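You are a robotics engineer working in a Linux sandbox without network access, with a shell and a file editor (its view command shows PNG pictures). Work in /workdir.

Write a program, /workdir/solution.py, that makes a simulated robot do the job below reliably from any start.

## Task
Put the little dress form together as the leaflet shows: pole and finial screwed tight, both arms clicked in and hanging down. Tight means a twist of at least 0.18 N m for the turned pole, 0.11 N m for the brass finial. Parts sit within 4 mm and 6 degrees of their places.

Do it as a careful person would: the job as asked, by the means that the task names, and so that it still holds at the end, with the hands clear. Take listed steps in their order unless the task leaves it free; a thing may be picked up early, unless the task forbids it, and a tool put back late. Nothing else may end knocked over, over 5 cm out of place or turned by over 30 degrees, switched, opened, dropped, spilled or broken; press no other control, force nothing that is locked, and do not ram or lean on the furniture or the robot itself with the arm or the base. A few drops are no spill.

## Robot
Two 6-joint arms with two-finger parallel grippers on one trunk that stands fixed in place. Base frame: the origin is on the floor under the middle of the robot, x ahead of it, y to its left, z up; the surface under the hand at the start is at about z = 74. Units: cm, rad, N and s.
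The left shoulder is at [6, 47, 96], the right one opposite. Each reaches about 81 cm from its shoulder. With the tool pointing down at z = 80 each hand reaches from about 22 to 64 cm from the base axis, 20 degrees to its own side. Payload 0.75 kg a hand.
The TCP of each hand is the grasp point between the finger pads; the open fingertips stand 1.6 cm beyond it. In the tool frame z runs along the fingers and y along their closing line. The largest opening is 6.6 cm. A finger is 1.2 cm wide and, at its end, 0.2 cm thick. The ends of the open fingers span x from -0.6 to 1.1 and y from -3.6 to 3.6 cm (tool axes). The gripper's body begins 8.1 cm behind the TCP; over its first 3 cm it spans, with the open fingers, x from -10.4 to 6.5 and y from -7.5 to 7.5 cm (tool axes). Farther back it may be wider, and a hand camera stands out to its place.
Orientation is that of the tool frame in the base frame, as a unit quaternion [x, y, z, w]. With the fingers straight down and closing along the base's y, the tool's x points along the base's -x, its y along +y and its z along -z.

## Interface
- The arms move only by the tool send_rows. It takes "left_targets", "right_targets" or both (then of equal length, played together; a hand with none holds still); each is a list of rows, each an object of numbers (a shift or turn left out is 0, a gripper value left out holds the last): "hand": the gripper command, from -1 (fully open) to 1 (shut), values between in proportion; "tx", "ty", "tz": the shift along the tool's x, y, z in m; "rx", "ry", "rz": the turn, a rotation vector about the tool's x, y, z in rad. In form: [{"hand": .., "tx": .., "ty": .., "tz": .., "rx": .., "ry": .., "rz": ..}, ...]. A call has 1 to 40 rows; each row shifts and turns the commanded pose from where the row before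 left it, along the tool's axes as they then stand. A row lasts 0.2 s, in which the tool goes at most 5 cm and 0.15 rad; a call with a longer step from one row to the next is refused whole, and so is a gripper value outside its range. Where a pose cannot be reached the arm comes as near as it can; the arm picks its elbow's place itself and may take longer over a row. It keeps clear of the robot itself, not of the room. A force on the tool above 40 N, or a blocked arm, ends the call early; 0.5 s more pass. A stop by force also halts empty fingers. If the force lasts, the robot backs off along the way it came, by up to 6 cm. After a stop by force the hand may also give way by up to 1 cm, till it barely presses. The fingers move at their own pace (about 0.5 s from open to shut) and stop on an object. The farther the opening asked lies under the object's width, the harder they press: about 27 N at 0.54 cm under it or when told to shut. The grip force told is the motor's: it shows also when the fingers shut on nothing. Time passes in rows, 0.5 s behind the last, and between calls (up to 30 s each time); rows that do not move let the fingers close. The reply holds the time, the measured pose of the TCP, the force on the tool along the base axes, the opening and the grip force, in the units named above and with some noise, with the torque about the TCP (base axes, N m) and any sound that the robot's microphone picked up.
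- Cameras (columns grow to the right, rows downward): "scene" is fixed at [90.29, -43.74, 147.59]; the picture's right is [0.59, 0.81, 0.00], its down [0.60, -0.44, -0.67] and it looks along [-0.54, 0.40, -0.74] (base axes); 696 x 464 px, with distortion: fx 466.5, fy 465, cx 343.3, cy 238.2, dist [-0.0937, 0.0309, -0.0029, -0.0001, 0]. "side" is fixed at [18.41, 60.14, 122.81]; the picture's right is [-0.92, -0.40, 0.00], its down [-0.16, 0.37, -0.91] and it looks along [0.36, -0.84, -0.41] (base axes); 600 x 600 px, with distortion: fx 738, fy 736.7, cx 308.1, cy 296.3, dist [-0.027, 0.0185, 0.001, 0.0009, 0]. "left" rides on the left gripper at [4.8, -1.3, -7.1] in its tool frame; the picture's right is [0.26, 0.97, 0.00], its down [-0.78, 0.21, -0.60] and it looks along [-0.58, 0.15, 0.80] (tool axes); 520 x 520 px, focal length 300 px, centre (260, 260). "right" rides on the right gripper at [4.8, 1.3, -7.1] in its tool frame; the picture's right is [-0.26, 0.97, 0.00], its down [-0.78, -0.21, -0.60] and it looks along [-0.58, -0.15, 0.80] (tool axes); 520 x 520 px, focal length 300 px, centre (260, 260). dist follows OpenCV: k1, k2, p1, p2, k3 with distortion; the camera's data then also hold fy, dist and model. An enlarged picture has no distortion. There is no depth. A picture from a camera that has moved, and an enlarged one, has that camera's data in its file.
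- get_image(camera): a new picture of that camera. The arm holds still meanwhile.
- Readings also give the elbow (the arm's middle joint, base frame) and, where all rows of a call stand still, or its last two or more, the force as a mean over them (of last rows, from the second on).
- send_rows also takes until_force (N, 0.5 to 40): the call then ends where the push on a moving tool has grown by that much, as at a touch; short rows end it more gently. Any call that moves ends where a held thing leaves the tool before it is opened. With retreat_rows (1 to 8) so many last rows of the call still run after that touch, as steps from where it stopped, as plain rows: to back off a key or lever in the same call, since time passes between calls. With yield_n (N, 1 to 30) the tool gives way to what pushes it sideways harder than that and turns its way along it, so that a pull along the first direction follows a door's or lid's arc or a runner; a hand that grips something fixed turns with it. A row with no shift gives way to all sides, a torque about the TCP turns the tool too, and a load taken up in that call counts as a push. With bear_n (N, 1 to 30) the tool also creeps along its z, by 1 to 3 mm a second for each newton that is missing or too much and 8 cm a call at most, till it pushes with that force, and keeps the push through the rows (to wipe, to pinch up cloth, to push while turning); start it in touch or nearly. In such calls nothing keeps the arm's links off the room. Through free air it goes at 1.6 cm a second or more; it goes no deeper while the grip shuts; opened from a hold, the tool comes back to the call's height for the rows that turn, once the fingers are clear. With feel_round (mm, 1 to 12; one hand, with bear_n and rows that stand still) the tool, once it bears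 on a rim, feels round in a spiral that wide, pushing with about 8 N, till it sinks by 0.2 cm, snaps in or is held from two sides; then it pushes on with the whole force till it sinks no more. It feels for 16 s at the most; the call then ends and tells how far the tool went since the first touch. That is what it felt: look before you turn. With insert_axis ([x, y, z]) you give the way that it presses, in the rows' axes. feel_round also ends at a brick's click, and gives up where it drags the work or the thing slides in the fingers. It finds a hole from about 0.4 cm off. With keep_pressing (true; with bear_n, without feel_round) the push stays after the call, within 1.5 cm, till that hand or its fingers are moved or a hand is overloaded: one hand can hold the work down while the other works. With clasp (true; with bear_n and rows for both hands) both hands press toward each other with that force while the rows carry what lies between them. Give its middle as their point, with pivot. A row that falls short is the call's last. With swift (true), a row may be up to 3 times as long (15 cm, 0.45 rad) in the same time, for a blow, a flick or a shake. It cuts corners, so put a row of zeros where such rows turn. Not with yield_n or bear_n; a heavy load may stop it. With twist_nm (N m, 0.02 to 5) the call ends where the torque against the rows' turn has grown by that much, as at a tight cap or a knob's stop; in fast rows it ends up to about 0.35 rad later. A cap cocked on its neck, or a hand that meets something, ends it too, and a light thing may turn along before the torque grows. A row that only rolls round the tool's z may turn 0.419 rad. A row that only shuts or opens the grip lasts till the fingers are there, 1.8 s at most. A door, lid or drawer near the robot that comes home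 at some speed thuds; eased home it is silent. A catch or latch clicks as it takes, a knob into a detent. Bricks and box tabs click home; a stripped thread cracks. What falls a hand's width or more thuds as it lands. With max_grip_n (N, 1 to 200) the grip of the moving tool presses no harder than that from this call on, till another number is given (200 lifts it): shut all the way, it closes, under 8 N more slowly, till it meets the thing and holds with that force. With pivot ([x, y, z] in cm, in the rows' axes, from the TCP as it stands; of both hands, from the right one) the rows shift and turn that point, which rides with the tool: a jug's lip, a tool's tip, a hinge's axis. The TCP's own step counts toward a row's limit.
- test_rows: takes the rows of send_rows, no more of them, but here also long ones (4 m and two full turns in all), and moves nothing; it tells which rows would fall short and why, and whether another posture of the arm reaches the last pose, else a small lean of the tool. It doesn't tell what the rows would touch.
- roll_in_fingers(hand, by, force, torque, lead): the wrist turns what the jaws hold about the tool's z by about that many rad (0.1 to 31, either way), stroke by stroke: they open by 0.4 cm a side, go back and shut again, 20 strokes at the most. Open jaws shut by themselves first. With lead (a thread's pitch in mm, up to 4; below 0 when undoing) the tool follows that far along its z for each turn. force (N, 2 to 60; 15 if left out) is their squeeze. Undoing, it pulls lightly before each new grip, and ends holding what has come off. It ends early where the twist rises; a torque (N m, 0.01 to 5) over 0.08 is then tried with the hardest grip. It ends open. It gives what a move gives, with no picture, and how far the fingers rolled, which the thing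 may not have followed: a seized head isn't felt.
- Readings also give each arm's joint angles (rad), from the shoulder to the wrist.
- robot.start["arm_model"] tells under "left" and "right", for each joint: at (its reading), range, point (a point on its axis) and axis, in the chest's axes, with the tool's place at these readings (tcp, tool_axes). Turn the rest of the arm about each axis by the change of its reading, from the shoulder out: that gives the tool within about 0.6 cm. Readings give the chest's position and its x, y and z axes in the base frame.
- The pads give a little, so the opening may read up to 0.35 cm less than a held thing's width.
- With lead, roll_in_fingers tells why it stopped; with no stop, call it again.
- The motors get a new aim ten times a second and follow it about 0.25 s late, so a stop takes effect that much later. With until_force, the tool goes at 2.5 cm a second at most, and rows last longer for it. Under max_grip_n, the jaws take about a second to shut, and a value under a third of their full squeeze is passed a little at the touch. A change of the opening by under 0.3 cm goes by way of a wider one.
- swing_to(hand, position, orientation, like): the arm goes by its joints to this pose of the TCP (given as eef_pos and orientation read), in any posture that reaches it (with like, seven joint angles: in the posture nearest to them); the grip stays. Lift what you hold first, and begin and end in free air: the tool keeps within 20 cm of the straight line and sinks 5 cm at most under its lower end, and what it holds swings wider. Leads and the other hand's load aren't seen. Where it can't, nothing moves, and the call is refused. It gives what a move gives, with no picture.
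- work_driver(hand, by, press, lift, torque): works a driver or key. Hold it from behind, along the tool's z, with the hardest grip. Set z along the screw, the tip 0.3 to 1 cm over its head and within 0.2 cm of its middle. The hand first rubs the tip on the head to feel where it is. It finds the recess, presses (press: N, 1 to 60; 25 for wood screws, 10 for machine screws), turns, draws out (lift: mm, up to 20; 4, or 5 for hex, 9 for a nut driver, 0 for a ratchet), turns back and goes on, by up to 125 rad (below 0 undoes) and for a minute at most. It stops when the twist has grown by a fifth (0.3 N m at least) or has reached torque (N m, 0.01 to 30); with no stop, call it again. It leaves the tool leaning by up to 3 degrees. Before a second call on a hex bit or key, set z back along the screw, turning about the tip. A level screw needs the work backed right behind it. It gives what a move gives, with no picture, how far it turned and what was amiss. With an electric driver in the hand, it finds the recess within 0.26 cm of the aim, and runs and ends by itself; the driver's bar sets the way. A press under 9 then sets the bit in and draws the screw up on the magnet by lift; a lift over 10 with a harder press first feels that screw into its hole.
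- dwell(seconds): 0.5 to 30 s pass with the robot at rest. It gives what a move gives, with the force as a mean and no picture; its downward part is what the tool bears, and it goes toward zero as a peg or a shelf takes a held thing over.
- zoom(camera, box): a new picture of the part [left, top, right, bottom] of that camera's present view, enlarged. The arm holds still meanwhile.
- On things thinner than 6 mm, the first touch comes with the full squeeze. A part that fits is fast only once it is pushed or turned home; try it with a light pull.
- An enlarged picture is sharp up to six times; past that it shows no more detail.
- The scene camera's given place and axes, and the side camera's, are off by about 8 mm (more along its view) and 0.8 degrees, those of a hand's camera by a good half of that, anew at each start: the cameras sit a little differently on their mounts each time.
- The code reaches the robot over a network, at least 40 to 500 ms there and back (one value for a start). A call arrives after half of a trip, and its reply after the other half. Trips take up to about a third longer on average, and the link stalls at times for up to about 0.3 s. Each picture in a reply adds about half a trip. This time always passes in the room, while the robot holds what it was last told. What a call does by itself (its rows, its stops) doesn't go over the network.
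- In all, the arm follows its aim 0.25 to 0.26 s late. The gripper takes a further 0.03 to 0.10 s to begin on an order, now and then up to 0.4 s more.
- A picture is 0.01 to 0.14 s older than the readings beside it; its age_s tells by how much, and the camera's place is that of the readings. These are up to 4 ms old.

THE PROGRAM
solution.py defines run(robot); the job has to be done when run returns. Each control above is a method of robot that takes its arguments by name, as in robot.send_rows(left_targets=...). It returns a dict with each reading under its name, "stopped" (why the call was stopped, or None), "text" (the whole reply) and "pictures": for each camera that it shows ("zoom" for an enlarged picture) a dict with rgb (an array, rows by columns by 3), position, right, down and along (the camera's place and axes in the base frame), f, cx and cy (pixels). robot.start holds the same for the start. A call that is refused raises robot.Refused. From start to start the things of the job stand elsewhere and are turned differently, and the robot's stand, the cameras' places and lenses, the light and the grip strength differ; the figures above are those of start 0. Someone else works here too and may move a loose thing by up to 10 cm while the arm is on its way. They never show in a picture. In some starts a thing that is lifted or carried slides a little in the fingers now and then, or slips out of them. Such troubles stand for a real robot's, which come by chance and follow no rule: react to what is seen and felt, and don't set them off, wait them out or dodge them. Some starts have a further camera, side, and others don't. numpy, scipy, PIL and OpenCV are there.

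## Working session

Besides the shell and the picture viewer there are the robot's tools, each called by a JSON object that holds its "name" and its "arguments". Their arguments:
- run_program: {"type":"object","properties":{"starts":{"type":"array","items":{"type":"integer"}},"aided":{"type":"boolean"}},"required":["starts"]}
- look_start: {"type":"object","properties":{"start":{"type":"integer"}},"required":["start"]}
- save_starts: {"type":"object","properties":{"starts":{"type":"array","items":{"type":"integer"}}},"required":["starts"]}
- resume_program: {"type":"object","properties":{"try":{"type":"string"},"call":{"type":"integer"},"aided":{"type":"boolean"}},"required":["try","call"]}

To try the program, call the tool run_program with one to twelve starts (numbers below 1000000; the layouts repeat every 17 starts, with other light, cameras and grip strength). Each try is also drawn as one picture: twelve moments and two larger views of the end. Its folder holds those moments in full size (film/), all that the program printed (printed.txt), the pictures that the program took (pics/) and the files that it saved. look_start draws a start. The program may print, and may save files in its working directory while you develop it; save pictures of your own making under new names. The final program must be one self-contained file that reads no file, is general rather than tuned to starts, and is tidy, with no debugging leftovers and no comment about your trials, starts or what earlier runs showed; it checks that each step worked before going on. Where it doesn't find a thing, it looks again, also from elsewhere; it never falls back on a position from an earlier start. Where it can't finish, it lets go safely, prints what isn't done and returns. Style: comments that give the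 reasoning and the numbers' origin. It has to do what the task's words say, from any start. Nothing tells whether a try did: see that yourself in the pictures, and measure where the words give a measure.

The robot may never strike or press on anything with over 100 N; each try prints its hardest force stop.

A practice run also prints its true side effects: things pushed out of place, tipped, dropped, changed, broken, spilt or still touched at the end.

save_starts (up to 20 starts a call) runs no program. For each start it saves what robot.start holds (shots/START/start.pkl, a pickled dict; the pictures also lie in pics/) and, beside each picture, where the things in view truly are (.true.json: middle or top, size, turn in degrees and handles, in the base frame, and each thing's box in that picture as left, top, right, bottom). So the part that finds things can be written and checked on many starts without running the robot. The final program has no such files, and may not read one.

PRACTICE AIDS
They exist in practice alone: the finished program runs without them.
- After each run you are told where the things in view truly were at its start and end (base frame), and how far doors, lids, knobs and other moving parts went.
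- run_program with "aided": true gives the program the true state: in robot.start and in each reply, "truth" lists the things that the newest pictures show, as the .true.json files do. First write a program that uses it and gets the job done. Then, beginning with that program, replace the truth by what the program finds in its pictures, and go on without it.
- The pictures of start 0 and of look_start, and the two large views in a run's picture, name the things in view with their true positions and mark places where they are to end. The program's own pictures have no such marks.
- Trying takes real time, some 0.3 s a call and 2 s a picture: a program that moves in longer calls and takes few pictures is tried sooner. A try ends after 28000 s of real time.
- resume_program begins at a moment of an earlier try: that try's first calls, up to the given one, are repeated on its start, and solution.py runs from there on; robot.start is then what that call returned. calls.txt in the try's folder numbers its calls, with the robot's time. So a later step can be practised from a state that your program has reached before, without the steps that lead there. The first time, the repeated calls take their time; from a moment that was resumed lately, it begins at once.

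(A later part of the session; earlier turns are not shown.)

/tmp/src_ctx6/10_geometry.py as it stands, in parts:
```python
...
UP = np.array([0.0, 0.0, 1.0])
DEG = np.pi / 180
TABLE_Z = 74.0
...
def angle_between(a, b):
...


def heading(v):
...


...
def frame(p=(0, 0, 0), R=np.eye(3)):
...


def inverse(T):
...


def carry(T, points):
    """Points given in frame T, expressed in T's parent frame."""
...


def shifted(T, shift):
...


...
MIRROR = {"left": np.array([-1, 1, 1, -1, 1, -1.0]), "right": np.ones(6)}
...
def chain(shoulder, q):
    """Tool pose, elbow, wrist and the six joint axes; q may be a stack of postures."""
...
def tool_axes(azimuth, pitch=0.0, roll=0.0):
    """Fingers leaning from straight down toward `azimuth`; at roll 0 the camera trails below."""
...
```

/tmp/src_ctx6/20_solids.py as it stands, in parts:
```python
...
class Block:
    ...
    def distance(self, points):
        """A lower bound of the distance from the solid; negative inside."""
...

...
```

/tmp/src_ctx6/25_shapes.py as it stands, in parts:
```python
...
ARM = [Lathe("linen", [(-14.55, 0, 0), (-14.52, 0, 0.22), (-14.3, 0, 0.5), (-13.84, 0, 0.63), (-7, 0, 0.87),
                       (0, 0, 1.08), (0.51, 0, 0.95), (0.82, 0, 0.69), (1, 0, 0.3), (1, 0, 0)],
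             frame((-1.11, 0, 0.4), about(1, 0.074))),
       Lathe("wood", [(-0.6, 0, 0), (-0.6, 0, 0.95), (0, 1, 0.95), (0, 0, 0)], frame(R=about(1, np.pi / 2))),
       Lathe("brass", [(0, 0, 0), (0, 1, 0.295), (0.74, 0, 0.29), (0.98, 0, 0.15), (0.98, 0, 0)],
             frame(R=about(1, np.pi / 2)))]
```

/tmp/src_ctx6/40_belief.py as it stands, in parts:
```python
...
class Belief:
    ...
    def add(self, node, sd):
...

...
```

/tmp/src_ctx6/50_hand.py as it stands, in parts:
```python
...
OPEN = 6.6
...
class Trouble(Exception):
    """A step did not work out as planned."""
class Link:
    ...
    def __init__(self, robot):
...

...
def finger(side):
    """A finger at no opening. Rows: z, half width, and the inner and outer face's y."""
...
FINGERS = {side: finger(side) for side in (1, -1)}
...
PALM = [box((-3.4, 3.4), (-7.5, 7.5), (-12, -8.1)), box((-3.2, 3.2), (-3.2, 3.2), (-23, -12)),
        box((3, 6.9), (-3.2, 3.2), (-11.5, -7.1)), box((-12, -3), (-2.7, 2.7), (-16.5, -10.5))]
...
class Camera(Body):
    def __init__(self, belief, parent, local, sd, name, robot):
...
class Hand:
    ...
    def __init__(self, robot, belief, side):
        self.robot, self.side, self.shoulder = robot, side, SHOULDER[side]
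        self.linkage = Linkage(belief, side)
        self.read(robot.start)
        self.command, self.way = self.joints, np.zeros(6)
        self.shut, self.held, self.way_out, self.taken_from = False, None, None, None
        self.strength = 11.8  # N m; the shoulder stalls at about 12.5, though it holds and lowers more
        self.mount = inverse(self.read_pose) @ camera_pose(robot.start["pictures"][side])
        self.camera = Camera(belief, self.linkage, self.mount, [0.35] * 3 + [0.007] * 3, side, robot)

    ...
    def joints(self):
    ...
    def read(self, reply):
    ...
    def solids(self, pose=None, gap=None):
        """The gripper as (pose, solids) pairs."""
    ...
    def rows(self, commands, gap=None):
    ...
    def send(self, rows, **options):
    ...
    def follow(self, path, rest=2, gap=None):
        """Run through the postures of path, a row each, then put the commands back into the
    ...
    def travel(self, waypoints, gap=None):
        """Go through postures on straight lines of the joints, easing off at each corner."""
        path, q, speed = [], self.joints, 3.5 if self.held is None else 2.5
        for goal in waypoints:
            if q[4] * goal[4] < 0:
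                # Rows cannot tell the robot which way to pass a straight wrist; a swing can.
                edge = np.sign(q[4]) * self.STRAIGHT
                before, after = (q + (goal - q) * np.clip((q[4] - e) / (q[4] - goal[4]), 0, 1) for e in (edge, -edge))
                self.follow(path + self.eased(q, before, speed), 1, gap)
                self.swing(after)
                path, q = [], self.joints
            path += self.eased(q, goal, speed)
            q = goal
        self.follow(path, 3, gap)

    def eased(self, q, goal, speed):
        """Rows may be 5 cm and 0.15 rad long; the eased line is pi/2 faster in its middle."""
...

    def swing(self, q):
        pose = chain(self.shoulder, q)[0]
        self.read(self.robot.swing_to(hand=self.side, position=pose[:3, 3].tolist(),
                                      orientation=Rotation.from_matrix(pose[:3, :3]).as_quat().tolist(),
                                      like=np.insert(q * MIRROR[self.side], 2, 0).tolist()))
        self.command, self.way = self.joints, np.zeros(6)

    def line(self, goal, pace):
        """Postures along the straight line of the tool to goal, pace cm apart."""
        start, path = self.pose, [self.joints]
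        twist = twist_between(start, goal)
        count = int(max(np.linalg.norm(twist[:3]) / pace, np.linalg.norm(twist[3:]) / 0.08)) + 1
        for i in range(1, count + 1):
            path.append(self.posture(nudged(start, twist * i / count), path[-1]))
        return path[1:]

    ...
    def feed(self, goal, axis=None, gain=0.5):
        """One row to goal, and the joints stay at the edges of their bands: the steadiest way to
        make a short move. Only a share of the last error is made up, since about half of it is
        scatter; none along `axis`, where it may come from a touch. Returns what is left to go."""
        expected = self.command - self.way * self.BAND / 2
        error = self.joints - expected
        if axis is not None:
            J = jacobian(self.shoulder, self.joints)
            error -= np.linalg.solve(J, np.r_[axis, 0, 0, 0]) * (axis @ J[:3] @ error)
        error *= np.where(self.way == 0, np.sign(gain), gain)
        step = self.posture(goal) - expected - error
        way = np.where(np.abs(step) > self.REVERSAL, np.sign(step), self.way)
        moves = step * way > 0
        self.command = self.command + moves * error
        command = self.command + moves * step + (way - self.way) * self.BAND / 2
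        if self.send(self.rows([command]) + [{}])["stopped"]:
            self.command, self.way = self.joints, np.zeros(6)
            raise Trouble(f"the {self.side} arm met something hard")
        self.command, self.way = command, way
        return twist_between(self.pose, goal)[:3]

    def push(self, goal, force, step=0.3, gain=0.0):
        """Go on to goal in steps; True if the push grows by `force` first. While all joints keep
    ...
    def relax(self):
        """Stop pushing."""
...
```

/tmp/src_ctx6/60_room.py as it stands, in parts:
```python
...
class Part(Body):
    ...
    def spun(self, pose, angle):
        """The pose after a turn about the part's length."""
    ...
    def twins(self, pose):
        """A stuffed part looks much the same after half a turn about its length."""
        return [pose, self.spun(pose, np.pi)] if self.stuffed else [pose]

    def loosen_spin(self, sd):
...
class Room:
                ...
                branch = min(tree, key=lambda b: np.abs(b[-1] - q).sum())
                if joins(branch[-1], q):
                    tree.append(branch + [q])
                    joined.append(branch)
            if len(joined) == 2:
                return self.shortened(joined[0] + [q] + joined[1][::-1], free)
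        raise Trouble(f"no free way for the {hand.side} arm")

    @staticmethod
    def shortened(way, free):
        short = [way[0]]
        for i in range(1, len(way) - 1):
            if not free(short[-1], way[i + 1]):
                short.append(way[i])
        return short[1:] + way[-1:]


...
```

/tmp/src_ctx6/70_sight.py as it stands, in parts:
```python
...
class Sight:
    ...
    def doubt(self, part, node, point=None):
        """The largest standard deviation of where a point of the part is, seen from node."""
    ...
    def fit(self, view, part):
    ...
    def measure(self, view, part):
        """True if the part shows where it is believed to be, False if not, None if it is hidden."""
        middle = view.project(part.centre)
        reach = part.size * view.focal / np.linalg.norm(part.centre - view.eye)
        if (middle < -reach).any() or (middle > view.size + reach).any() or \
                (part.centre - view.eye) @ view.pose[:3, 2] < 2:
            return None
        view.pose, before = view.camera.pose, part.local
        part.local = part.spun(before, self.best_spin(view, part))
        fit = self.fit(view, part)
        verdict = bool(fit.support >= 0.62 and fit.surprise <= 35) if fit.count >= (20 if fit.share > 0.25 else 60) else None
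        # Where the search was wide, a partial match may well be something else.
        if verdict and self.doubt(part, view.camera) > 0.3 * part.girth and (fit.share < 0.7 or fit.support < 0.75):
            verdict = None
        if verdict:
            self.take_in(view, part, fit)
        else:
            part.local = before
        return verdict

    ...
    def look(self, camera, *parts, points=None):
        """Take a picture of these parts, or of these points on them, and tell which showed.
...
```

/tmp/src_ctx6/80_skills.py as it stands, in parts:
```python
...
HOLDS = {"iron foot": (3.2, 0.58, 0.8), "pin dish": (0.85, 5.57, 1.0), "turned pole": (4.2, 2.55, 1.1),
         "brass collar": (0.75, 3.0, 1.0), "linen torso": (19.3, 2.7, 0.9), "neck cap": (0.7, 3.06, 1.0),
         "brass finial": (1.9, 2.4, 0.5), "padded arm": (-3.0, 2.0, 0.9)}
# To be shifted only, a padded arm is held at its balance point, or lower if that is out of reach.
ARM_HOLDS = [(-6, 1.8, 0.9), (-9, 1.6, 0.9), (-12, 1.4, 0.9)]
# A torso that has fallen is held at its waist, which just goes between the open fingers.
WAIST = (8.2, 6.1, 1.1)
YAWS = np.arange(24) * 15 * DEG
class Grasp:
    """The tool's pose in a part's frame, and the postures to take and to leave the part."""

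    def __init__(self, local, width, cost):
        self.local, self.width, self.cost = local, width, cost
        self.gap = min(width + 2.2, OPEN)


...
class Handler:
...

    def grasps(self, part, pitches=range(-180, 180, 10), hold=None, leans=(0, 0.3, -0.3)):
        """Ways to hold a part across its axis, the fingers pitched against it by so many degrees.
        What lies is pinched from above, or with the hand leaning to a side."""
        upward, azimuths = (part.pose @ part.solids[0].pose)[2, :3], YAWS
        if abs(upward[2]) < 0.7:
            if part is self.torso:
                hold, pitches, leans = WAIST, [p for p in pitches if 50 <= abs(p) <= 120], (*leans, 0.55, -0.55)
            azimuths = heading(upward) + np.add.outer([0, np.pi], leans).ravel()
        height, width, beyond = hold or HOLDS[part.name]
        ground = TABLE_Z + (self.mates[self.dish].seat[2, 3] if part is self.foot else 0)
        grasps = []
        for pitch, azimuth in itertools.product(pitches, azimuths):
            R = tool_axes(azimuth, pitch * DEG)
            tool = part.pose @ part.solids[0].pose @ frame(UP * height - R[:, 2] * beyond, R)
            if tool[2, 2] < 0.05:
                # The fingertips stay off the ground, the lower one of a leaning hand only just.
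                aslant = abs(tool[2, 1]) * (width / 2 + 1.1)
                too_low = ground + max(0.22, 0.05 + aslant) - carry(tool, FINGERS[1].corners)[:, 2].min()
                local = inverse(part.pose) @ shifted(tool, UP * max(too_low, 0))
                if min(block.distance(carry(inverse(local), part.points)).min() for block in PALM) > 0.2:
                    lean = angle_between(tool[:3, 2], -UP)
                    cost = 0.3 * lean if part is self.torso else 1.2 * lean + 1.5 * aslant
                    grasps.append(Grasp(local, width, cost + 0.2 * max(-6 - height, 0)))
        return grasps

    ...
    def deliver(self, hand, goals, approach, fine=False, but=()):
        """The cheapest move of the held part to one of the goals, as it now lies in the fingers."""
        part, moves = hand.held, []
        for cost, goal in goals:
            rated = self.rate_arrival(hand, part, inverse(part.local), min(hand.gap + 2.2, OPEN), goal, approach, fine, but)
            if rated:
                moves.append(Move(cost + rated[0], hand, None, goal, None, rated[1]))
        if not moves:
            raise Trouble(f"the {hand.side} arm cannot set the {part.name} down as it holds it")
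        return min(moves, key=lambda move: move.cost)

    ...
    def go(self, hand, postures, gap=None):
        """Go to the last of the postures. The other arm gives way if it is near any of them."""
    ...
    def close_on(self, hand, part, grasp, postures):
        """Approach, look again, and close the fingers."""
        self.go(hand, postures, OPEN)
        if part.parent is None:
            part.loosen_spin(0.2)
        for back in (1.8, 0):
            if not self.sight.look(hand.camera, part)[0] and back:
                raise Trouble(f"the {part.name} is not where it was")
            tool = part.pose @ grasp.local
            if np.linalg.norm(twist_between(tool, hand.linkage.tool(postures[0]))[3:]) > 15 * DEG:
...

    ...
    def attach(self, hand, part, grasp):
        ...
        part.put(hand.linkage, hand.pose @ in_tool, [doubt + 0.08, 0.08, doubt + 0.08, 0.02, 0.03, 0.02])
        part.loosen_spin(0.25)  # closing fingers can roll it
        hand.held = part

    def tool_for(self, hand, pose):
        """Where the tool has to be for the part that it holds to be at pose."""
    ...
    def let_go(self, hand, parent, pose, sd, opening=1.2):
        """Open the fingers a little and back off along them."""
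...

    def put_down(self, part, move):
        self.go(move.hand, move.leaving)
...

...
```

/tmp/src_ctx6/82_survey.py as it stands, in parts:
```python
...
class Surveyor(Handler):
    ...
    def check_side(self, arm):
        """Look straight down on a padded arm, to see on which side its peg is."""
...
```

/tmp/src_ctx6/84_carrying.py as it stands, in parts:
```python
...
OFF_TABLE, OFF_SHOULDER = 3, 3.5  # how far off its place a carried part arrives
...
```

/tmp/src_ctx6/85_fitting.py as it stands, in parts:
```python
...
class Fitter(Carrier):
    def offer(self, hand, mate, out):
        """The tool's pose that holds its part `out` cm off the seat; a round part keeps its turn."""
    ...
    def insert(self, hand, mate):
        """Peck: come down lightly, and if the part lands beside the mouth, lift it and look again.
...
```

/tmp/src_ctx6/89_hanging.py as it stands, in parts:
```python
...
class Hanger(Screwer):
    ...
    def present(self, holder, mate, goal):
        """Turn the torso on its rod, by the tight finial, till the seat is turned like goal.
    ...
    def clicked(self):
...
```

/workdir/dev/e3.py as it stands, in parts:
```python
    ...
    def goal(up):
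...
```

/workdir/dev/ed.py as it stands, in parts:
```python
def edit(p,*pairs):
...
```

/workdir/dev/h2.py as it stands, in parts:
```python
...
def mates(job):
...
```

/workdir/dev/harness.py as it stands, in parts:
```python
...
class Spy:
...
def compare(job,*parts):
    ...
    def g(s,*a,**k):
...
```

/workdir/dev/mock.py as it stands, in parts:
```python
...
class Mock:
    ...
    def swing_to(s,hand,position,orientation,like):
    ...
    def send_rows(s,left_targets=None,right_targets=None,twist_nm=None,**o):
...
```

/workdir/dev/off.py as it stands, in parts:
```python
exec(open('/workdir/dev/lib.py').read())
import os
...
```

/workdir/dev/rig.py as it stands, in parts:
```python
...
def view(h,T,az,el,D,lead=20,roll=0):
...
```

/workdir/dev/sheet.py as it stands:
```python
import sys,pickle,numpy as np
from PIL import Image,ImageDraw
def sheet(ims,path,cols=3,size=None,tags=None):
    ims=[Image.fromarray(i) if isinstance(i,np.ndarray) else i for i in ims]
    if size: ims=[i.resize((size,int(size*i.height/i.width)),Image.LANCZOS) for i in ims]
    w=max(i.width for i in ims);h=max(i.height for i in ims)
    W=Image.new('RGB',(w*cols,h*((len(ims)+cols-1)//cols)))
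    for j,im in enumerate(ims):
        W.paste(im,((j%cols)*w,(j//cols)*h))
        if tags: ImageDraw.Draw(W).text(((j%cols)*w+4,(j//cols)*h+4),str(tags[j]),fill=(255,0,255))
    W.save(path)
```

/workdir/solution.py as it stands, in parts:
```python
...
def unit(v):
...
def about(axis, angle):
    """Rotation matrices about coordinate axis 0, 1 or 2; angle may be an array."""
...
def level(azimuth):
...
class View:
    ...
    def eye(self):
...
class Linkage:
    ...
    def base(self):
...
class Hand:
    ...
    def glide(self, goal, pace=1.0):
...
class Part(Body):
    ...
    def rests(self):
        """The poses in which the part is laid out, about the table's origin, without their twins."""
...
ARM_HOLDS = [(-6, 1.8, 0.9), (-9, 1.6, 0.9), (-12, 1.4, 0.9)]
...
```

```bash
cd /workdir; cat dev/ed.py; cat > /tmp/e.py <<'EOF'
import sys; sys.path.insert(0,'/workdir/dev')
from ed import edit
edit('src/50_hand.py',
("""        self.shut, self.held, self.way_out, self.taken_from = False, None, None, None
""","""        self.shut, self.held, self.way_out = False, None, None
        self.taken_from = self.first_hold = self.first_gap = None
"""),
("""                # Rows cannot tell the robot which way to pass a straight wrist; a swing can.
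                edge = np.sign(q[4]) * self.STRAIGHT
                before, after = (q + (goal - q) * np.clip((q[4] - e) / (q[4] - goal[4]), 0, 1) for e in (edge, -edge))
                self.follow(path + self.eased(q, before, speed), 1, gap)
                self.swing(after)
                path, q = [], self.joints
""","""                bends = np.sign(q[4]) * self.STRAIGHT * np.array([1, 0, -1])
                before, straight, after = q + np.outer(np.clip((q[4] - bends) / (q[4] - goal[4]), 0, 1), goal - q)
                self.follow(path + self.eased(q, before, speed), 1, gap)
                self.pass_straight(straight, after)
                path, q = [], self.joints
"""),
(("    def swing(self, q):","    def line(self"),'''    def pass_straight(self, straight, after):
        """Rows leave it open which way the arm passes a straight wrist; a swing does not. With a
        long load it may be refused. Rows then do if the wrist bends alone, and if none of the
        robot's aims, two to a row, falls on the straight posture itself."""
        pose, side = chain(self.shoulder, after)[0], np.sign(after[4])
        try:
            self.read(self.robot.swing_to(hand=self.side, position=pose[:3, 3].tolist(),
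                                          orientation=Rotation.from_matrix(pose[:3, :3]).as_quat().tolist(),
                                          like=np.insert(after * MIRROR[self.side], 2, 0).tolist()))
        except Trouble:
            self.follow(self.eased(self.joints, np.r_[straight[:4], -0.11 * side, straight[5]], 2.5))
            self.send(self.rows([np.r_[self.command[:4], bend * side, self.command[5]] for bend in (0.035, 0.15)]))
        self.command, self.way = self.joints, np.zeros(6)
        if self.joints[4] * side < 0:
            raise Trouble(f"the {self.side} wrist does not bend the other way")

'''),
("""        if self.send(self.rows([command]) + [{}])["stopped"]:""","""        if self.send(self.rows(self.eased(self.command, command, 4.5)) + [{}])["stopped"]:"""),
)
edit('src/60_room.py',
('''        """A stuffed part looks much the same after half a turn about its length."""
        return [pose, self.spun(pose, np.pi)] if self.stuffed else [pose]
''','''        """A stuffed part looks much the same after half a turn about its length. A padded arm
        that has rolled may lie on any side that keeps its peg off the table."""
        if self.solids is ARM and self.lost:
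            return [twin for twin in (self.spun(pose, k * np.pi / 3) for k in range(6)) if twin[2, 0] > -0.4]
        return [pose, self.spun(pose, np.pi)] if self.stuffed else [pose]

    def lay_against(self, normal):
        """A padded arm lies and is gripped as if it had six sides, with an edge in line with its
        peg. Turn it so that the nearest side lies against the face that has this normal."""
        if self.solids is ARM:
            self.local = self.spun(self.local, heading(normal @ self.pose[:3, :3]) % (np.pi / 3) - np.pi / 6)
'''),
)
edit('src/70_sight.py',
(("        verdict = bool(fit.support >= 0.62","        if verdict:\n            self.take_in"),'''        verdict, doubt = bool(fit.support >= 0.62 and fit.surprise <= 35), self.doubt(part, view.camera)
        # A scrap of it tells nothing, unless it matches well where it was sure to be.
        if fit.count < (20 if fit.share > 0.25 else 60):
            verdict = (verdict and fit.count >= 25 and fit.support >= 0.7 and doubt < 0.3) or None
        # Where the search was wide, a partial match may well be something else.
        if verdict and doubt > 0.3 * part.girth and (fit.share < 0.7 or fit.support < 0.75):
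            verdict = None
'''),
)
edit('src/80_skills.py',
('"linen torso": (19.3, 2.7, 0.9)','"linen torso": (19.3, 2.7, 1.0)'),
('"padded arm": (-3.0, 2.0, 0.9)}','"padded arm": (-3.0, 1.75, 0.9)}'),
("ARM_HOLDS = [(-6, 1.8, 0.9), (-9, 1.6, 0.9), (-12, 1.4, 0.9)]\n",
"""ARM_HOLDS = [(-6, 1.6, 0.9), (-9, 1.4, 0.9), (-12, 1.25, 0.9)]
# Pinched from straight above it would be held on two edges, and soon tip to either side. A hand
# that leans settles which: the sides at 30 degrees. Leaning more, the lower finger meets the table.
ARM_LEAN = 0.35
"""),
("""    def __init__(self, local, width, cost):
        self.local, self.width, self.cost = local, width, cost
        self.gap = min(width + 2.2, OPEN)
""","""    def __init__(self, local, width, cost, play=2.2):
        self.local, self.width, self.cost = local, width, cost
        self.gap = min(width + play, OPEN)
"""),
('''    """The tool's pose in a part's frame, and the postures to take and to leave the part."""''',
 '''    """The tool's pose in a part's frame, the part's width there, and the opening to come with."""'''),
(("    def grasps(self, part","    @staticmethod\n    def stand_off"),'''    def grasps(self, part, pitches=range(-180, 180, 10), hold=None):
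        """Ways to hold a part across its axis, the fingers pitched against it by so many degrees.
        What lies is pinched from above, or with the hand leaning to a side."""
        upward, azimuths = (part.pose @ part.solids[0].pose)[2, :3], YAWS
        leans, play = ((ARM_LEAN, -ARM_LEAN), 1.1) if part in self.arms else ((0, 0.3, -0.3), 2.2)
        if abs(upward[2]) < 0.7:
            if part is self.torso:
                hold, pitches, leans = WAIST, [p for p in pitches if 50 <= abs(p) <= 120], (*leans, 0.55, -0.55)
            azimuths = heading(upward) + np.add.outer([0, np.pi], leans).ravel()
        height, width, beyond = hold or HOLDS[part.name]
        ground = TABLE_Z + (self.mates[self.dish].seat[2, 3] if part is self.foot else 0)
        grasps = []
        for pitch, azimuth in itertools.product(pitches, azimuths):
            R = tool_axes(azimuth, pitch * DEG)
            tool = part.pose @ part.solids[0].pose @ frame(UP * height - R[:, 2] * beyond, R)
            if tool[2, 2] < 0.05:
                # The fingertips stay off the ground, the lower one of a leaning hand only just.
                aslant = abs(tool[2, 1]) * (width + play) / 2
                too_low = ground + max(0.22, 0.05 + aslant) - carry(tool, FINGERS[1].corners)[:, 2].min()
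                local = inverse(part.pose) @ shifted(tool, UP * max(too_low, 0))
                if min(block.distance(carry(inverse(local), part.points)).min() for block in PALM) > 0.2:
                    lean = angle_between(tool[:3, 2], -UP)
                    cost = 0.3 * lean if part is self.torso else 1.2 * lean + 1.5 * aslant
                    grasps.append(Grasp(local, width, cost + 0.2 * max(-6 - height, 0) - (part in self.arms), play))
        return grasps

'''),
("min(hand.gap + 2.2, OPEN), goal, approach, fine, but)","min(hand.gap + 1.2, OPEN), goal, approach, fine, but)"),
("""        if part.parent is None:
            part.loosen_spin(0.2)
        for back in (1.8, 0):""","""        if part.parent is None:
            part.loosen_spin(0.04 if part in self.arms else 0.2)
        for back in (1.8, 0):"""),
("""        part.loosen_spin(0.25)  # closing fingers can roll it
        hand.held = part
""","""        part.lay_against(hand.pose[:3, 1])
        part.loosen_spin(0.08 if part in self.arms else 0.25)  # closing fingers can roll it
        hand.held, hand.first_hold, hand.first_gap = part, part.local, hand.gap
"""),
(("    def put_down(self, part, move):","@@END"),'''    def put_down(self, hand, places):
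        """Set the held part down on the best of the places, (cost, pose) pairs."""
        part = hand.held
        if part in self.arms:
            # Let go a little before its side lies flat, it does not come down on the lower finger.
            lean = np.arctan(part.local[2, 0] / part.local[2, 1])
            places = [(cost, part.spun(pose, lean - np.clip(lean, -0.42, 0.42))) for cost, pose in places]
        move = self.deliver(hand, places, OFF_TABLE)
        self.go(hand, move.leaving)
        self.sight.look(hand.camera, part)
        for height in (2, 1.4, 0.9):
            hand.feed(self.tool_for(hand, shifted(move.goal, UP * height)), gain=0.7)
        self.stand(hand, move.goal)

    def stand(self, hand, pose):
        """Lower the held part till the table takes it, and let go."""
        part = hand.held
        hand.push(self.tool_for(hand, shifted(pose, UP * -2)), 8 if part is self.foot else 3.5)
        standing = frame(np.r_[part.pose[:2, 3], pose[2, 3]], pose[:3, :3])
        hand.relax()
        self.let_go(hand, None, standing, [0.3, 0.3, 0.01, 0.001, 0.001, 0.05], 1.1 if part in self.arms else 2.2)
        part.lay_against(UP)
        part.loosen_spin(0.15)
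        seen = self.sight.look(hand.camera, part)[0]
        if part in self.arms:
            self.check_side(part, hand, seen)
'''),
)
EOF
sed -n 1,30p dev/off.py
```

```text
def edit(p,*pairs):
    p='/workdir/'+p;s=open(p).read()
    for a,b in pairs:
        if isinstance(a,tuple):
            i=s.index(a[0]);j=len(s) if a[1] is None else s.index(a[1],i);s=s[:i]+b+s[j:]
        else:
            assert s.count(a)>=1,(p,a);s=s.replace(a,b)
    open(p,'w').write(s)
exec(open('/workdir/dev/lib.py').read())
import os
os.makedirs('/tmp/off',exist_ok=True);os.chdir('/tmp/off')
exec(open('/workdir/dev/harness.py').read())
def log(*a): _print(*a)
print=_print
class Fake:
    Refused=KeyError
def offline(path,cls=None):
    d=pickle.load(open('/workdir/'+path,'rb'));r=Fake();r.start=pickle.load(open('/workdir/shots/0/start.pkl','rb'))
    job=restore(cls or Job,r,d)
    for h,x in zip(job.hands,d['hands']): h.linkage.joints=x['joints']
    return job
def picture_of(run,call):
    d='/workdir/runs/'+run;calls=sorted(int(os.path.basename(f)[1:].split('_')[0]) for f in glob.glob(d+'/v[0-9]*.jpg'))
    f=sorted((f for f in glob.glob(d+'/pics/*.png') if not os.path.basename(f).startswith('000')),key=lambda f:int(os.path.basename(f).split('_')[0]))[calls.index(call)]
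    p=json.load(open(f[:-4]+'.json'));p['rgb']=cv2.imread(f)[:,:,::-1].copy();return p
def show_to(job,p):
    job.robot.robot.get_image=lambda camera:dict(pictures={camera:p});job.robot.robot.zoom=lambda camera,box:dict(pictures={'zoom':p})
def replay(run,call):
    """the job as it was before this picture was measured"""
    job=offline('runs/%s/st/%d.pkl'%(run,call));d=pickle.load(open('/workdir/runs/%s/st/%d.pkl'%(run,call),'rb'))
    for h,x in zip(job.hands,d['hands']): h.gap=x['gap']
    show_to(job,picture_of(run,call));cam=[c for c in job.belief.nodes if isinstance(c,Camera) and c.name==d['camera']][0]
    return job,cam,[job.parts[i] for i in d['first']]
```

```bash
cd /workdir; python3 - <<'EOF'
s=open('/tmp/e.py').read()
s=s.replace('"@@END"','None')
s=s.replace('''("min(hand.gap + 2.2, OPEN), goal, approach, fine, but)","min(hand.gap + 1.2, OPEN), goal, approach, fine, but)"),\n''','')
s=s.replace('''                    grasps.append(Grasp(local, width, cost + 0.2 * max(-6 - height, 0) - (part in self.arms), play))
''','''                    if part in self.arms:
                        cost = 1.2 * abs(abs(pitch) - 90) * DEG + 0.2 * max(-6 - height, 0)
                    grasps.append(Grasp(local, width, cost, play))
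''')
s=s.replace('''        self.let_go(hand, None, standing, [0.3, 0.3, 0.01, 0.001, 0.001, 0.05], 1.1 if part in self.arms else 2.2)
        part.lay_against(UP)
        part.loosen_spin(0.15)
        seen = self.sight.look(hand.camera, part)[0]
        if part in self.arms:
            self.check_side(part, hand, seen)
''','''        rolls = part in self.arms
        self.let_go(hand, None, standing, [0.3 + 0.3 * rolls] * 2 + [0.01, 0.001, 0.001, 0.06], 1.1 if rolls else 2.2)
        part.lay_against(UP)
        part.loosen_spin(0.5 if rolls else 0.15)
        self.sight.look(hand.camera, part)
        part.lay_against(UP)
''')
s=s.replace('''        self.taken_from = self.first_hold = self.first_gap = None''','''        self.taken_from, self.holding_gap = None, 0.0''')
s=s.replace("hand.held, hand.first_hold, hand.first_gap = part, part.local, hand.gap","hand.held, hand.holding_gap = part, hand.gap")
s+='''
edit('src/82_survey.py',
("""                arm.loosen_spin(0.6 * arm.lost)
""",""))
edit('src/84_carrying.py',
(("        \\"\\"\\"The part's pose when it lies as laid out","        return frame(spot, about(2, yaw)) @ rest"),\'\'\'        """The part's pose when it lies as laid out, with its middle over spot. A padded arm gets
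        its peg level on the nearer side."""
        rest = part.rests()[0]
        upward = -part.local[2, :3] if isinstance(part.parent, Linkage) else part.pose[2, :3]
        if part in self.arms and upward[1] < 0:
            rest = part.spun(rest, np.pi)
\'\'\'),
("self.put_down(part, self.deliver(move.hand, [(0, move.goal)], OFF_TABLE))","self.put_down(move.hand, [(0, move.goal)])"),
("self.put_down(part, self.deliver(hand, places, OFF_TABLE))","self.put_down(hand, places)"),
("""            grasps = [grasp for hold in ARM_HOLDS for grasp in self.grasps(part, hold=hold)]
""","""            # With the peg toward the palm, no hand could lay it level.
            grasps = [g for hold in ARM_HOLDS for g in self.grasps(part, hold=hold) if unit(g.local[:2, 2])[0] > -0.8]
"""),
(("        The fingers close in line with the peg,","        goals = [(0, seat) for seat"),\'\'\'        The hand leans away from the peg, which keeps the fingers off the torso. Its camera is toward
        the arm's upper end."""
        grasps = [g for g in self.grasps(arm, (-100, -90, -80)) if g.local[0, 2] > 0]
\'\'\'),
)
edit('src/85_fitting.py',
(("    def look_at_mate(","        if isinstance(part.parent, Linkage):"),\'\'\'    @staticmethod
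    def round_joint(part, mate):
        """Points that a picture of the joint should take in."""
        mouth = carry(mate.base.pose, mate.mouth)
        return np.vstack([part.corners, mouth + (2.5 + 0.3 * part.size) * np.vstack([np.eye(3), -np.eye(3)])])

    def look_at_mate(self, camera, part, mate):
        """True if the part shows and its base does not belie it. A held part may have slid or
        swivelled between the pads since the last look, but not across them."""
\'\'\'),
("self.sight.look(camera, part, mate.base, points=points)","self.sight.look(camera, part, mate.base, points=self.round_joint(part, mate))"),
("""        Pressing on would swivel it in the fingers.\\"\\"\\"
""","""        Pressing on would swivel it in the fingers. The watching camera is least sure of the
        distance, so the hand's own looks across that, and later pecks aim beyond and short.\\"\\"\\"
"""),
("        for _ in range(6):\\n            hand.glide(self.offer(hand, mate, mate.entry + 1.6))","        for beyond in (0, 0, 0.2, -0.2, 0.35, -0.35):\\n            hand.glide(self.offer(hand, mate, mate.entry + 1.6))"),
("""            for out in (0.9, 0.65, 0.4):
                hand.feed(self.offer(hand, mate, mate.entry + out))
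            hand.push(self.offer(hand, mate, mate.entry - 0.8), 3.5, 0.25, 0.3)
""","""            self.sight.look(hand.camera, part, mate.base, points=self.round_joint(part, mate))
            aside = beyond * level(heading(part.centre - camera.pose[:3, 3]))
            for out in (0.9, 0.65, 0.4):
                hand.feed(shifted(self.offer(hand, mate, mate.entry + out), aside))
            hand.push(shifted(self.offer(hand, mate, mate.entry - 0.8), aside), 3.5, 0.25, 0.3)
"""),
)
edit('src/89_hanging.py',
(("        def lean(force):","            reply = self.robot.send_rows(**targets)"),\'\'\'        def lean(*forces):
            targets = {}
            for h, share, point in ((hand, 1, mouth), (holder, -0.77, holder.pose[:3, 3])):
                commands = [bases[h] + h.lean(share * force * axis, point) for force in forces]
                targets[h.side + "_targets"], h.command = h.rows(commands) + [{}], commands[-1]
\'\'\'),
(("        for force in (1, 2, 3, 4, 6, 8, 10):","    def clicked"),\'\'\'        force = 0
        while force < 8 and not self.clicked():  # it takes about 3 N
            force += 1
            if not lean(force):
                return
        if force:
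            lean(*range(force - 1, -1, -1))

\'\'\'),
("""            # If the arm has rolled in the fingers, the torso may have to turn once more.
""","""            # As the arm now lies in the fingers, the torso may have to turn once more.
            move.grasp.local = inverse(arm.local)
"""),
("""            self.present(holder, mate, onward.goal)
""","""            self.hung_by[arm] = onward._replace(grasp=move.grasp)
            self.present(holder, mate, onward.goal)
"""),
)
edit('src/95_job.py',
("hand.gap < HOLDS[part.name][1] - 0.5:","hand.gap < hand.holding_gap / 2:"))
edit('dev/harness.py',
("for k in('mount','command','way','shut','way_out','strength')}","for k in('mount','command','way','shut','way_out','strength','holding_gap')}"),
("for k in('mount','command','way','shut','way_out','strength'): setattr(h,k,x.get(k,11.8))","for k in('mount','command','way','shut','way_out','strength','holding_gap'): setattr(h,k,x.get(k,1.))"),
("if cmp: compare(s,*[x for x in a if isinstance(x,Part)])","if cmp: compare(s,*[x for x in a if isinstance(x,Part)] or held)"),
(";t=time.process_time()\\n",";t=time.process_time();held=[x.held for x in a if isinstance(x,Hand) and x.held]\\n"),
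)
'''
open('/tmp/e.py','w').write(s)
EOF
python3 /tmp/e.py && python3 dev/build.py && python3 -c "import ast;ast.parse(open('solution.py').read())"; cat dev/mock.py; cat /tmp/mall.sh
```

```text
"""Kinematic mock: perfect rows, looks by geometry alone. python3 dev/mock.py START..."""
exec(open('/workdir/dev/t_col.py').read().split("if __name__")[0])
import traceback
VERB=int(__import__('os').environ.get('V',0))
class Mock:
    class Refused(Exception): pass
    def __init__(s,start):
        s.start=start;s.t=0;s.calls=0;s.pics=0
        s.q={k:np.delete(start[k+'_joint angles'],2)*MIRROR[k] for k in SHOULDER}
        for k in SHOULDER:
            P=frame(start[k+'_eef_pos'],Rotation.from_quat(start[k+'_orientation']).as_matrix())
            s.q[k]=min(solve_arm(SHOULDER[k],P),key=lambda q:np.abs(q-s.q[k]).sum())
        s.cmd={k:chain(SHOULDER[k],s.q[k])[0] for k in SHOULDER};s.gap={k:6.6 for k in SHOULDER};s.gf={k:0 for k in SHOULDER};s.strokes=0;s.mz=0
    def reply(s,stopped=None):
        r=dict(stopped=stopped,t=s.t);s.calls+=1;s.t+=.3
        for k in SHOULDER:
            P=chain(SHOULDER[k],s.q[k])[0]
            r|={k+'_eef_pos':P[:3,3],k+'_orientation':Rotation.from_matrix(P[:3,:3]).as_quat(),k+'_finger_gap':s.gap[k],k+'_grasp_force':s.gf[k],k+'_wrist_force':[0,0,0],k+'_moment':[0,0,s.mz],k+'_joint angles':np.insert(s.q[k]*MIRROR[k],2,0)}
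        return r
    def dwell(s,seconds): s.t+=seconds;return s.reply()
    def swing_to(s,hand,position,orientation,like):
        s.q[hand]=np.delete(like,2)*MIRROR[hand];s.cmd[hand]=chain(SHOULDER[hand],s.q[hand])[0];s.t+=1.5;return s.reply()
    def send_rows(s,left_targets=None,right_targets=None,twist_nm=None,**o):
        for k,rows in(('left',left_targets),('right',right_targets)):
            for row in rows or ():
                sh=np.array([row.get(a,0) for a in('tx','ty','tz')])*100;tu=np.array([row.get(a,0) for a in('rx','ry','rz')],float)
                if np.linalg.norm(sh)>5 or np.linalg.norm(tu)>(.419 if not tu[:2].any() and not sh.any() else .15): raise s.Refused('long row %s %s'%(sh,tu))
                s.cmd[k]=s.cmd[k]@frame(sh,turn(tu));qs=solve_arm(SHOULDER[k],s.cmd[k])
                if not qs: raise Exception('unreachable row')
                q=min(qs,key=lambda q:np.abs(q-s.q[k]).sum())
                if np.abs(q-s.q[k]).max()>.6: print('JUMP',k,s.q[k],q)
                # dead band
                d=q-s.q[k];s.q[k]=s.q[k]+np.sign(d)*np.maximum(np.abs(d)-Hand.BAND/2,0)
                if 'hand' in row:
                    s.gap[k]=(1-row['hand'])/2*6.6;s.gf[k]=0
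                    if row['hand']==1:
                        P=chain(SHOULDER[k],s.q[k])[0]
                        p=min(s.job.parts,key=lambda p:min(np.linalg.norm(carry(p.pose@p.solids[0].pose,UP*h[0])-carry(P,UP*.9)) for h in [HOLDS[p.name]]+ARM_HOLDS*(p.solids is ARM)))
                        s.gap[k]=HOLDS[p.name][1]-.1 if p.solids is not ARM else 1.65;s.gf[k]=27
        s.t+=.5+.2*len(left_targets or right_targets)
        if twist_nm:
            s.strokes+=1
            if s.strokes%2==0: s.mz=.4;return s.reply('twist')
        if any('hand' in r for r in left_targets or right_targets): s.mz=0
        return s.reply()
def look(s,camera,*parts,points=None):
    s.robot.robot.t+=.6;s.robot.robot.pics+=1
    v=camera.preview();out=[]
    for p in parts:
        e=Edges(v,p.solids,p.pose,s.room.screens(camera,[p]),2);n=len(e.points)
        out.append(True if n>=(20 if e.share>.25 else 60) else None)
        if VERB>1 or not out[-1] and VERB: print('      look',camera.name,p.name,n,'%.2f'%e.share,sys._getframe(1).f_code.co_name)
    return out
Sight.look=look
_push=Hand.push
def push(s,goal,force,step=.3,gain=0):
    f=sys._getframe(1);L=f.f_locals;job=L['self']
    if f.f_code.co_name=='stand': goal=job.tool_for(s,L['pose'])
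    elif f.f_code.co_name=='mount': goal=job.offer(s,L['mate'],L['mate'].loose)
    return _push(s,goal,force,step,gain)
Hand.push=push
Hanger.press=lambda s,*a:s.robot.sounds.append('snap')
_cs=Job.check_screwed
def cs(s,part): part.local=frame(s.mates[part].seat[:3,3],part.local[:3,:3]);return _cs(s,part)
Job.check_screwed=cs
def survey(job):
    T=job.robot.robot.T
    for t in T:
        c=[p for p in job.parts if p.name==t['name'] and not p.known]
        if c: c[0].put(None,true_pose(t),[.05]*3+[.001]*3);c[0].known=True
    assert all(p.known for p in job.parts),[p.name for p in job.parts if not p.known]
    R=job.room;x,y=R.cells[:,:2].T;far=max(p.corners[:,0].max() for p in job.parts)+3;near=min(31,min(p.corners[:,0].min() for p in job.parts)-2)
    bare=(x>near)&(x<far)&(y>-36)&(y<36);cl=np.zeros(len(x),bool)
    for t in T:
        if t['name'] not in SH and t['centre'][2]<90 and max(t['size'][:2])<20: cl|=np.hypot(x-t['centre'][0],y-t['centre'][1])<max(t['size'][:2])/2+.7
    R.bare=R.as_image(bare&~cl)>0;th=R.as_image(cl&bare)>0;th[1::2]=th[:,1::2]=False
    R.clutter=np.vstack([R.cells[th.ravel()]+UP*z for z in(1.5,4.4)]);R.reaches=np.array([(far,p.centre[1]) for p in job.parts])
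    for h in job.hands: job.park(h)
Job.survey=survey
Job.look_round=Job.glance=lambda s:None
def loud(cls,name,fmt):
    f=getattr(cls,name)
    def g(s,*a,**k):
        t=time.process_time();r=f(s,*a,**k);print('   ',name,fmt(s,r,*a),'cpu %.1f'%(time.process_time()-t));return r
    setattr(cls,name,g)
def mv(m): return 'None' if m is None else '%s cost %.1f pitch %.0f -> %s'%(m.hand.side,m.cost,angle_between(-m.grasp.local[:3,2],UP)/DEG,m.goal[:3,3].round(0))
loud(Carrier,'plan_work',lambda s,r:(s.worker.side,s.place,[p.name for p in r]))
loud(Carrier,'shift',lambda s,r,p,m:(p.name,mv(m)))
loud(Carrier,'arrange',lambda s,r,p,*a:(p.name,mv(r)))
if __name__=='__main__':
  for st in sys.argv[1:]:
    r=Mock(pickle.load(open(f'/workdir/shots/{st}/start.pkl','rb')));r.T=truths(st)
    if len([t for t in r.T if t['name'] in SH])<9: r.T=truths(int(st)+17)
    job=r.job=Job(r);t0=time.process_time();print('START',st)
    for name,step in job.steps():
        try: step()
        except Trouble as e:
            print('  TROUBLE',name,e,[f.name for f in traceback.extract_tb(e.__traceback__)][2:]);break
        if VERB: print('  done',name,'t %.0f'%r.t,'cpu %.0f'%(time.process_time()-t0))
    print('  end t %.0f calls %d pics %d cpu %.0f'%(r.t,r.calls,r.pics,time.process_time()-t0))
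cd /workdir; export OMP_NUM_THREADS=1 OPENBLAS_NUM_THREADS=1
(python3 dev/mock.py ${A:-0 1 2 3 4 5 6 7 8} > /tmp/m1.txt 2>&1 &  python3 dev/mock.py ${B:-9 10 11 12 13 14 15 16} > /tmp/m2.txt 2>&1; wait)
cat /tmp/m1.txt /tmp/m2.txt | sed -e "s/ cpu [0-9]*\.[0-9]$//" -e "s/cost //; s/pitch /p/; s/    arrange /  /; s/[(')]//g; s/ -> .*//; s/left/L/; s/right/R/; s/  */ /g; s/\(iron\|pin\|turned\|brass\|linen\|neck\|padded\) //g; s/, \([LR]\)/ \1/; s/plan_work//; s/array//" | tr '\n' ';' | sed 's/START/\nS/g' | cut -c1-420; echo
```

```bash
cd /workdir; python3 - <<'EOF'
import sys; sys.path.insert(0,'/workdir/dev')
from ed import edit
edit('dev/mock.py',("if p.solids is not ARM else 1.65;","if p.solids is not ARM else min([HOLDS[p.name]]+ARM_HOLDS,key=lambda h:np.linalg.norm(carry(p.pose@p.solids[0].pose,UP*h[0])-carry(P,UP*.9)))[1]-.15;"))
EOF
time bash /tmp/mall.sh; cat dev/lib.py
```

```text
S 0;  L, [35., 14., 74.], []; arm R 1.7 p89; arm R 0.9 p89; foot R 1.0 p30; shift foot R 1.0 p30; dish L 1.0 p20; pole L 0.5 p20; collar R 1.6 p40; arm R 1.7 p89; arm R 0.9 p89; torso R 1.4 p70; cap L 0.4 p10; finial L 0.5 p10; arm R 1.7 p89; arm R 0.9 p89; end t 814 calls 345 pics 109 cpu 14;
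S 1;  L, [35., 14., 74.], []; arm R 1.0 p89; arm R 1.2 p99; foot L 0.0 p0; shift foot L 0.0 p0; dish L 0.5 p10; pole L 0.2 p10; collar R 1.9 p40; arm R 1.0 p89; arm R 1.2 p99; torso L 0.4 p40; cap L 2.1 p40; shift finial R 1.2 p0; finial L 0.5 p10; arm R 1.0 p89; arm R 1.2 p99; end t 800 calls 348 pics 112 cpu 20;
S 2;  L, [36., 15., 74.], []; arm R 1.0 p89; arm R 1.2 p99; foot L 0.6 p10; shift foot L 0.6 p10; dish L 0.3 p0; pole L 1.0 p30; collar L 0.2 p0; arm R 1.0 p89; arm R 1.2 p99; torso L 0.3 p40; cap L 2.2 p40; shift finial R 1.2 p10; finial L 0.6 p10; arm R 1.0 p89; arm R 1.2 p99; end t 846 calls 358 pics 115 cpu 22;
S 3;  L, [35., 14., 74.], []; arm R 1.7 p89; shift arm R 1.2 p91; arm R 0.9 p89; foot L 0.0 p0; shift foot L 0.0 p0; dish L 0.3 p0; pole R 1.1 p40; collar L 0.3 p10; arm R 0.9 p89; arm R 1.7 p89; torso L 0.3 p40; cap L 1.0 p30; shift finial R 1.3 p10; finial L 0.5 p10; arm R 0.9 p89; arm R 1.7 p89; end t 883 calls 379 pics 119 cpu 23;
S 4;  L, [37., 16., 74.], []; arm R 1.3 p99; arm R 1.2 p99; foot R 1.8 p40; shift foot R 1.8 p40; dish L 0.3 p0; pole L 1.0 p30; collar L 0.0 p0; arm R 1.3 p99; arm R 1.2 p99; torso L 0.2 p40; cap L 1.0 p30; shift finial R 1.1 p10; finial L 0.5 p10; arm R 1.3 p99; arm R 1.2 p99; end t 882 calls 364 pics 114 cpu 22;
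S 5;  L, [32., 13., 74.], [dish]; shift dish L 0.7 p0; arm R 0.9 p89; shift arm R 0.9 p91; arm R 0.9 p89; foot L 1.4 p10; shift foot L 1.4 p10; dish L 0.3 p0; pole L 0.0 p0; collar L 0.5 p10; arm R 0.9 p89; arm R 0.9 p89; torso L 0.1 p20; cap L 0.6 p20; finial L 1.0 p20; arm R 0.9 p89; arm R 0.9 p89; end t 876 calls 375 pics 119 cpu 31;
S 6;  L, [36., 15., 74.], [cap]; shift cap L 0.6 p0; arm R 1.0 p89; shift arm R 1.2 p91; arm R 0.9 p89; foot L 0.6 p10; shift foot L 0.6 p10; dish L 0.3 p0; pole L 0.5 p20; collar R 2.4 p40; arm R 0.9 p89; arm R 1.0 p89; torso L 0.2 p20; cap L 0.5 p10; finial L 0.7 p20; arm R 0.9 p89; arm R 1.0 p89; end t 866 calls 377 pics 119 cpu 24;
S 7;  L, [39., 18., 74.], []; arm R 1.8 p89; arm R 1.0 p89; shift foot R 2.2 p20; foot L 1.1 p30; shift foot L 1.1 p30; dish L 0.3 p0; pole L 0.2 p10; collar L 0.0 p0; arm R 1.8 p89; arm R 1.0 p89; torso L 1.0 p60; cap L 0.6 p20; shift finial R 2.2 p40; finial L 0.5 p10; arm R 1.8 p89; arm R 1.0 p89; end t 890 calls 380 pics 119 cpu 45;
S 8;  L, [32., 12., 74.], []; arm R 0.9 p89; arm R 0.8 p89; foot R 0.9 p20; shift foot R 0.9 p20; dish L 0.4 p0; pole R 0.7 p30; collar R 1.5 p40; arm R 0.9 p89; arm R 0.8 p89; torso L 1.0 p60; shift cap R 1.4 p20; cap L 0.8 p20; finial L 0.8 p10; arm R 0.9 p89; arm R 0.8 p89; end t 874 calls 356 pics 112 cpu 25;
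S 9;  L, [38., 16., 74.], [cap]; shift cap L 0.6 p0; arm R 1.0 p89; shift arm R 1.2 p111; arm R 0.8 p89; foot L 1.0 p10; shift foot L 1.0 p10; dish L 0.3 p0; pole L 1.2 p40; collar L 0.1 p0; arm R 0.8 p89; arm R 1.0 p89; torso L 0.1 p20; cap L 0.5 p10; finial L 1.0 p30; arm R 0.8 p89; arm R 1.0 p89; end t 886 calls 377 pics 120 cpu 20;
S 10;  L, [35., 14., 74.], [torso]; shift torso R 3.2 p50; arm R 1.7 p89; shift arm R 1.7 p91; arm R 1.0 p89; foot L 1.0 p10; shift foot L 1.0 p10; dish L 0.3 p0; pole L 0.0 p0; collar L 0.3 p10; arm R 1.0 p89; arm R 1.7 p89; torso R 1.4 p70; cap L 0.5 p10; finial L 1.5 p40; arm R 1.0 p89; arm R 1.7 p89; end t 877 calls 374 pics 117 cpu 21;
S 11;  L, [35., 14., 74.], [cap]; shift cap L 0.8 p0; arm R 0.9 p89; TROUBLE 1, the foot the L arm cannot set the arm down as it holds it [lay_arms_ready, g, arrange, g, shift, put_down, deliver]; end t 74 calls 31 pics 8 cpu 8;
S 12;  L, [33., 12., 74.], [collar]; shift collar L 0.6 p0; shift arm R 0.9 p99; arm R 0.7 p89; TROUBLE 1, the foot the R arm cannot set the arm down as it holds it [lay_arms_ready, g, arrange, g, shift, put_down, deliver]; end t 119 calls 51 pics 13 cpu 13;
S 13;  L, [34., 13., 74.], [dish]; shift dish L 0.7 p0; arm R 0.9 p89; arm R 1.2 p99; foot R 0.8 p20; shift foot R 0.8 p20; dish L 0.3 p0; pole R 1.5 p40; collar L 0.1 p0; arm R 0.9 p89; arm R 1.2 p99; torso L 0.5 p50; shift cap R 1.7 p20; cap L 0.5 p10; finial L 1.0 p20; arm R 0.9 p89; arm R 1.2 p99; end t 917 calls 376 pics 118 cpu 29;
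S 14;  L, [37., 16., 74.], []; arm R 1.0 p89; shift arm R 0.9 p91; arm R 0.9 p89; foot L 0.0 p0; shift foot L 0.0 p0; dish L 0.3 p0; pole L 0.4 p10; collar L 0.1 p0; arm R 0.9 p89; arm R 1.0 p89; torso L 0.2 p40; cap L 1.2 p20; shift finial R 1.4 p20; finial L 0.4 p10; arm R 0.9 p89; arm R 1.0 p89; end t 903 calls 380 pics 120 cpu 24;
S 15;  L, [35., 15., 74.], []; arm R 1.2 p99; arm R 1.0 p89; foot R 1.3 p30; shift foot R 1.3 p30; dish L 1.0 p20; pole R 1.7 p40; collar L 0.2 p0; arm R 1.2 p99; arm R 1.0 p89; torso R 1.5 p70; cap L 0.3 p0; finial L 1.0 p30; arm R 1.2 p99; arm R 1.0 p89; end t 833 calls 343 pics 110 cpu 14;
S 16;  L, [35., 14., 74.], [finial]; shift finial L 0.6 p0; shift arm R 1.0 p91; arm R 0.9 p89; arm R 1.8 p89; foot L 1.9 p20; shift foot L 1.9 p20; dish L 0.9 p20; pole L 1.2 p40; collar L 0.1 p0; arm R 0.9 p89; arm R 1.8 p89; torso L 0.3 p40; cap L 0.8 p20; finial L 0.5 p10; arm R 0.9 p89; arm R 1.8 p89; end t 923 calls 385 pics 120 cpu 24;

import sys,pickle,time,glob,json
sys.path.insert(0,'/workdir/dev')
from sheet import sheet
for _f in sorted(glob.glob(__import__('os').environ.get('SRC','/workdir/src')+'/*.py')): exec(compile(open(_f).read(),_f,'exec'))
np.set_printoptions(precision=3,suppress=True,linewidth=200)
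def draw(v,items,scale=1,screens=()):
    im=cv2.resize(v.rgb,None,fx=scale,fy=scale,interpolation=cv2.INTER_CUBIC)
    for k,(pose,solids) in enumerate(items):
        e=Edges(v,solids,pose,[o for j,o in enumerate(items) if j!=k]+list(screens))
        for u,kind in zip(e.pixels(v,pose)[0],e.kind):
            x,y=np.round((u+0.5)*scale-0.5).astype(int); c=[(0,255,0),(0,255,255),(255,0,255)][int(kind)]
            im[y:y+min(scale,2),x:x+min(scale,2)]=c
    return im
real	4m9.018s
user	6m19.612s
sys	0m0.665s
```

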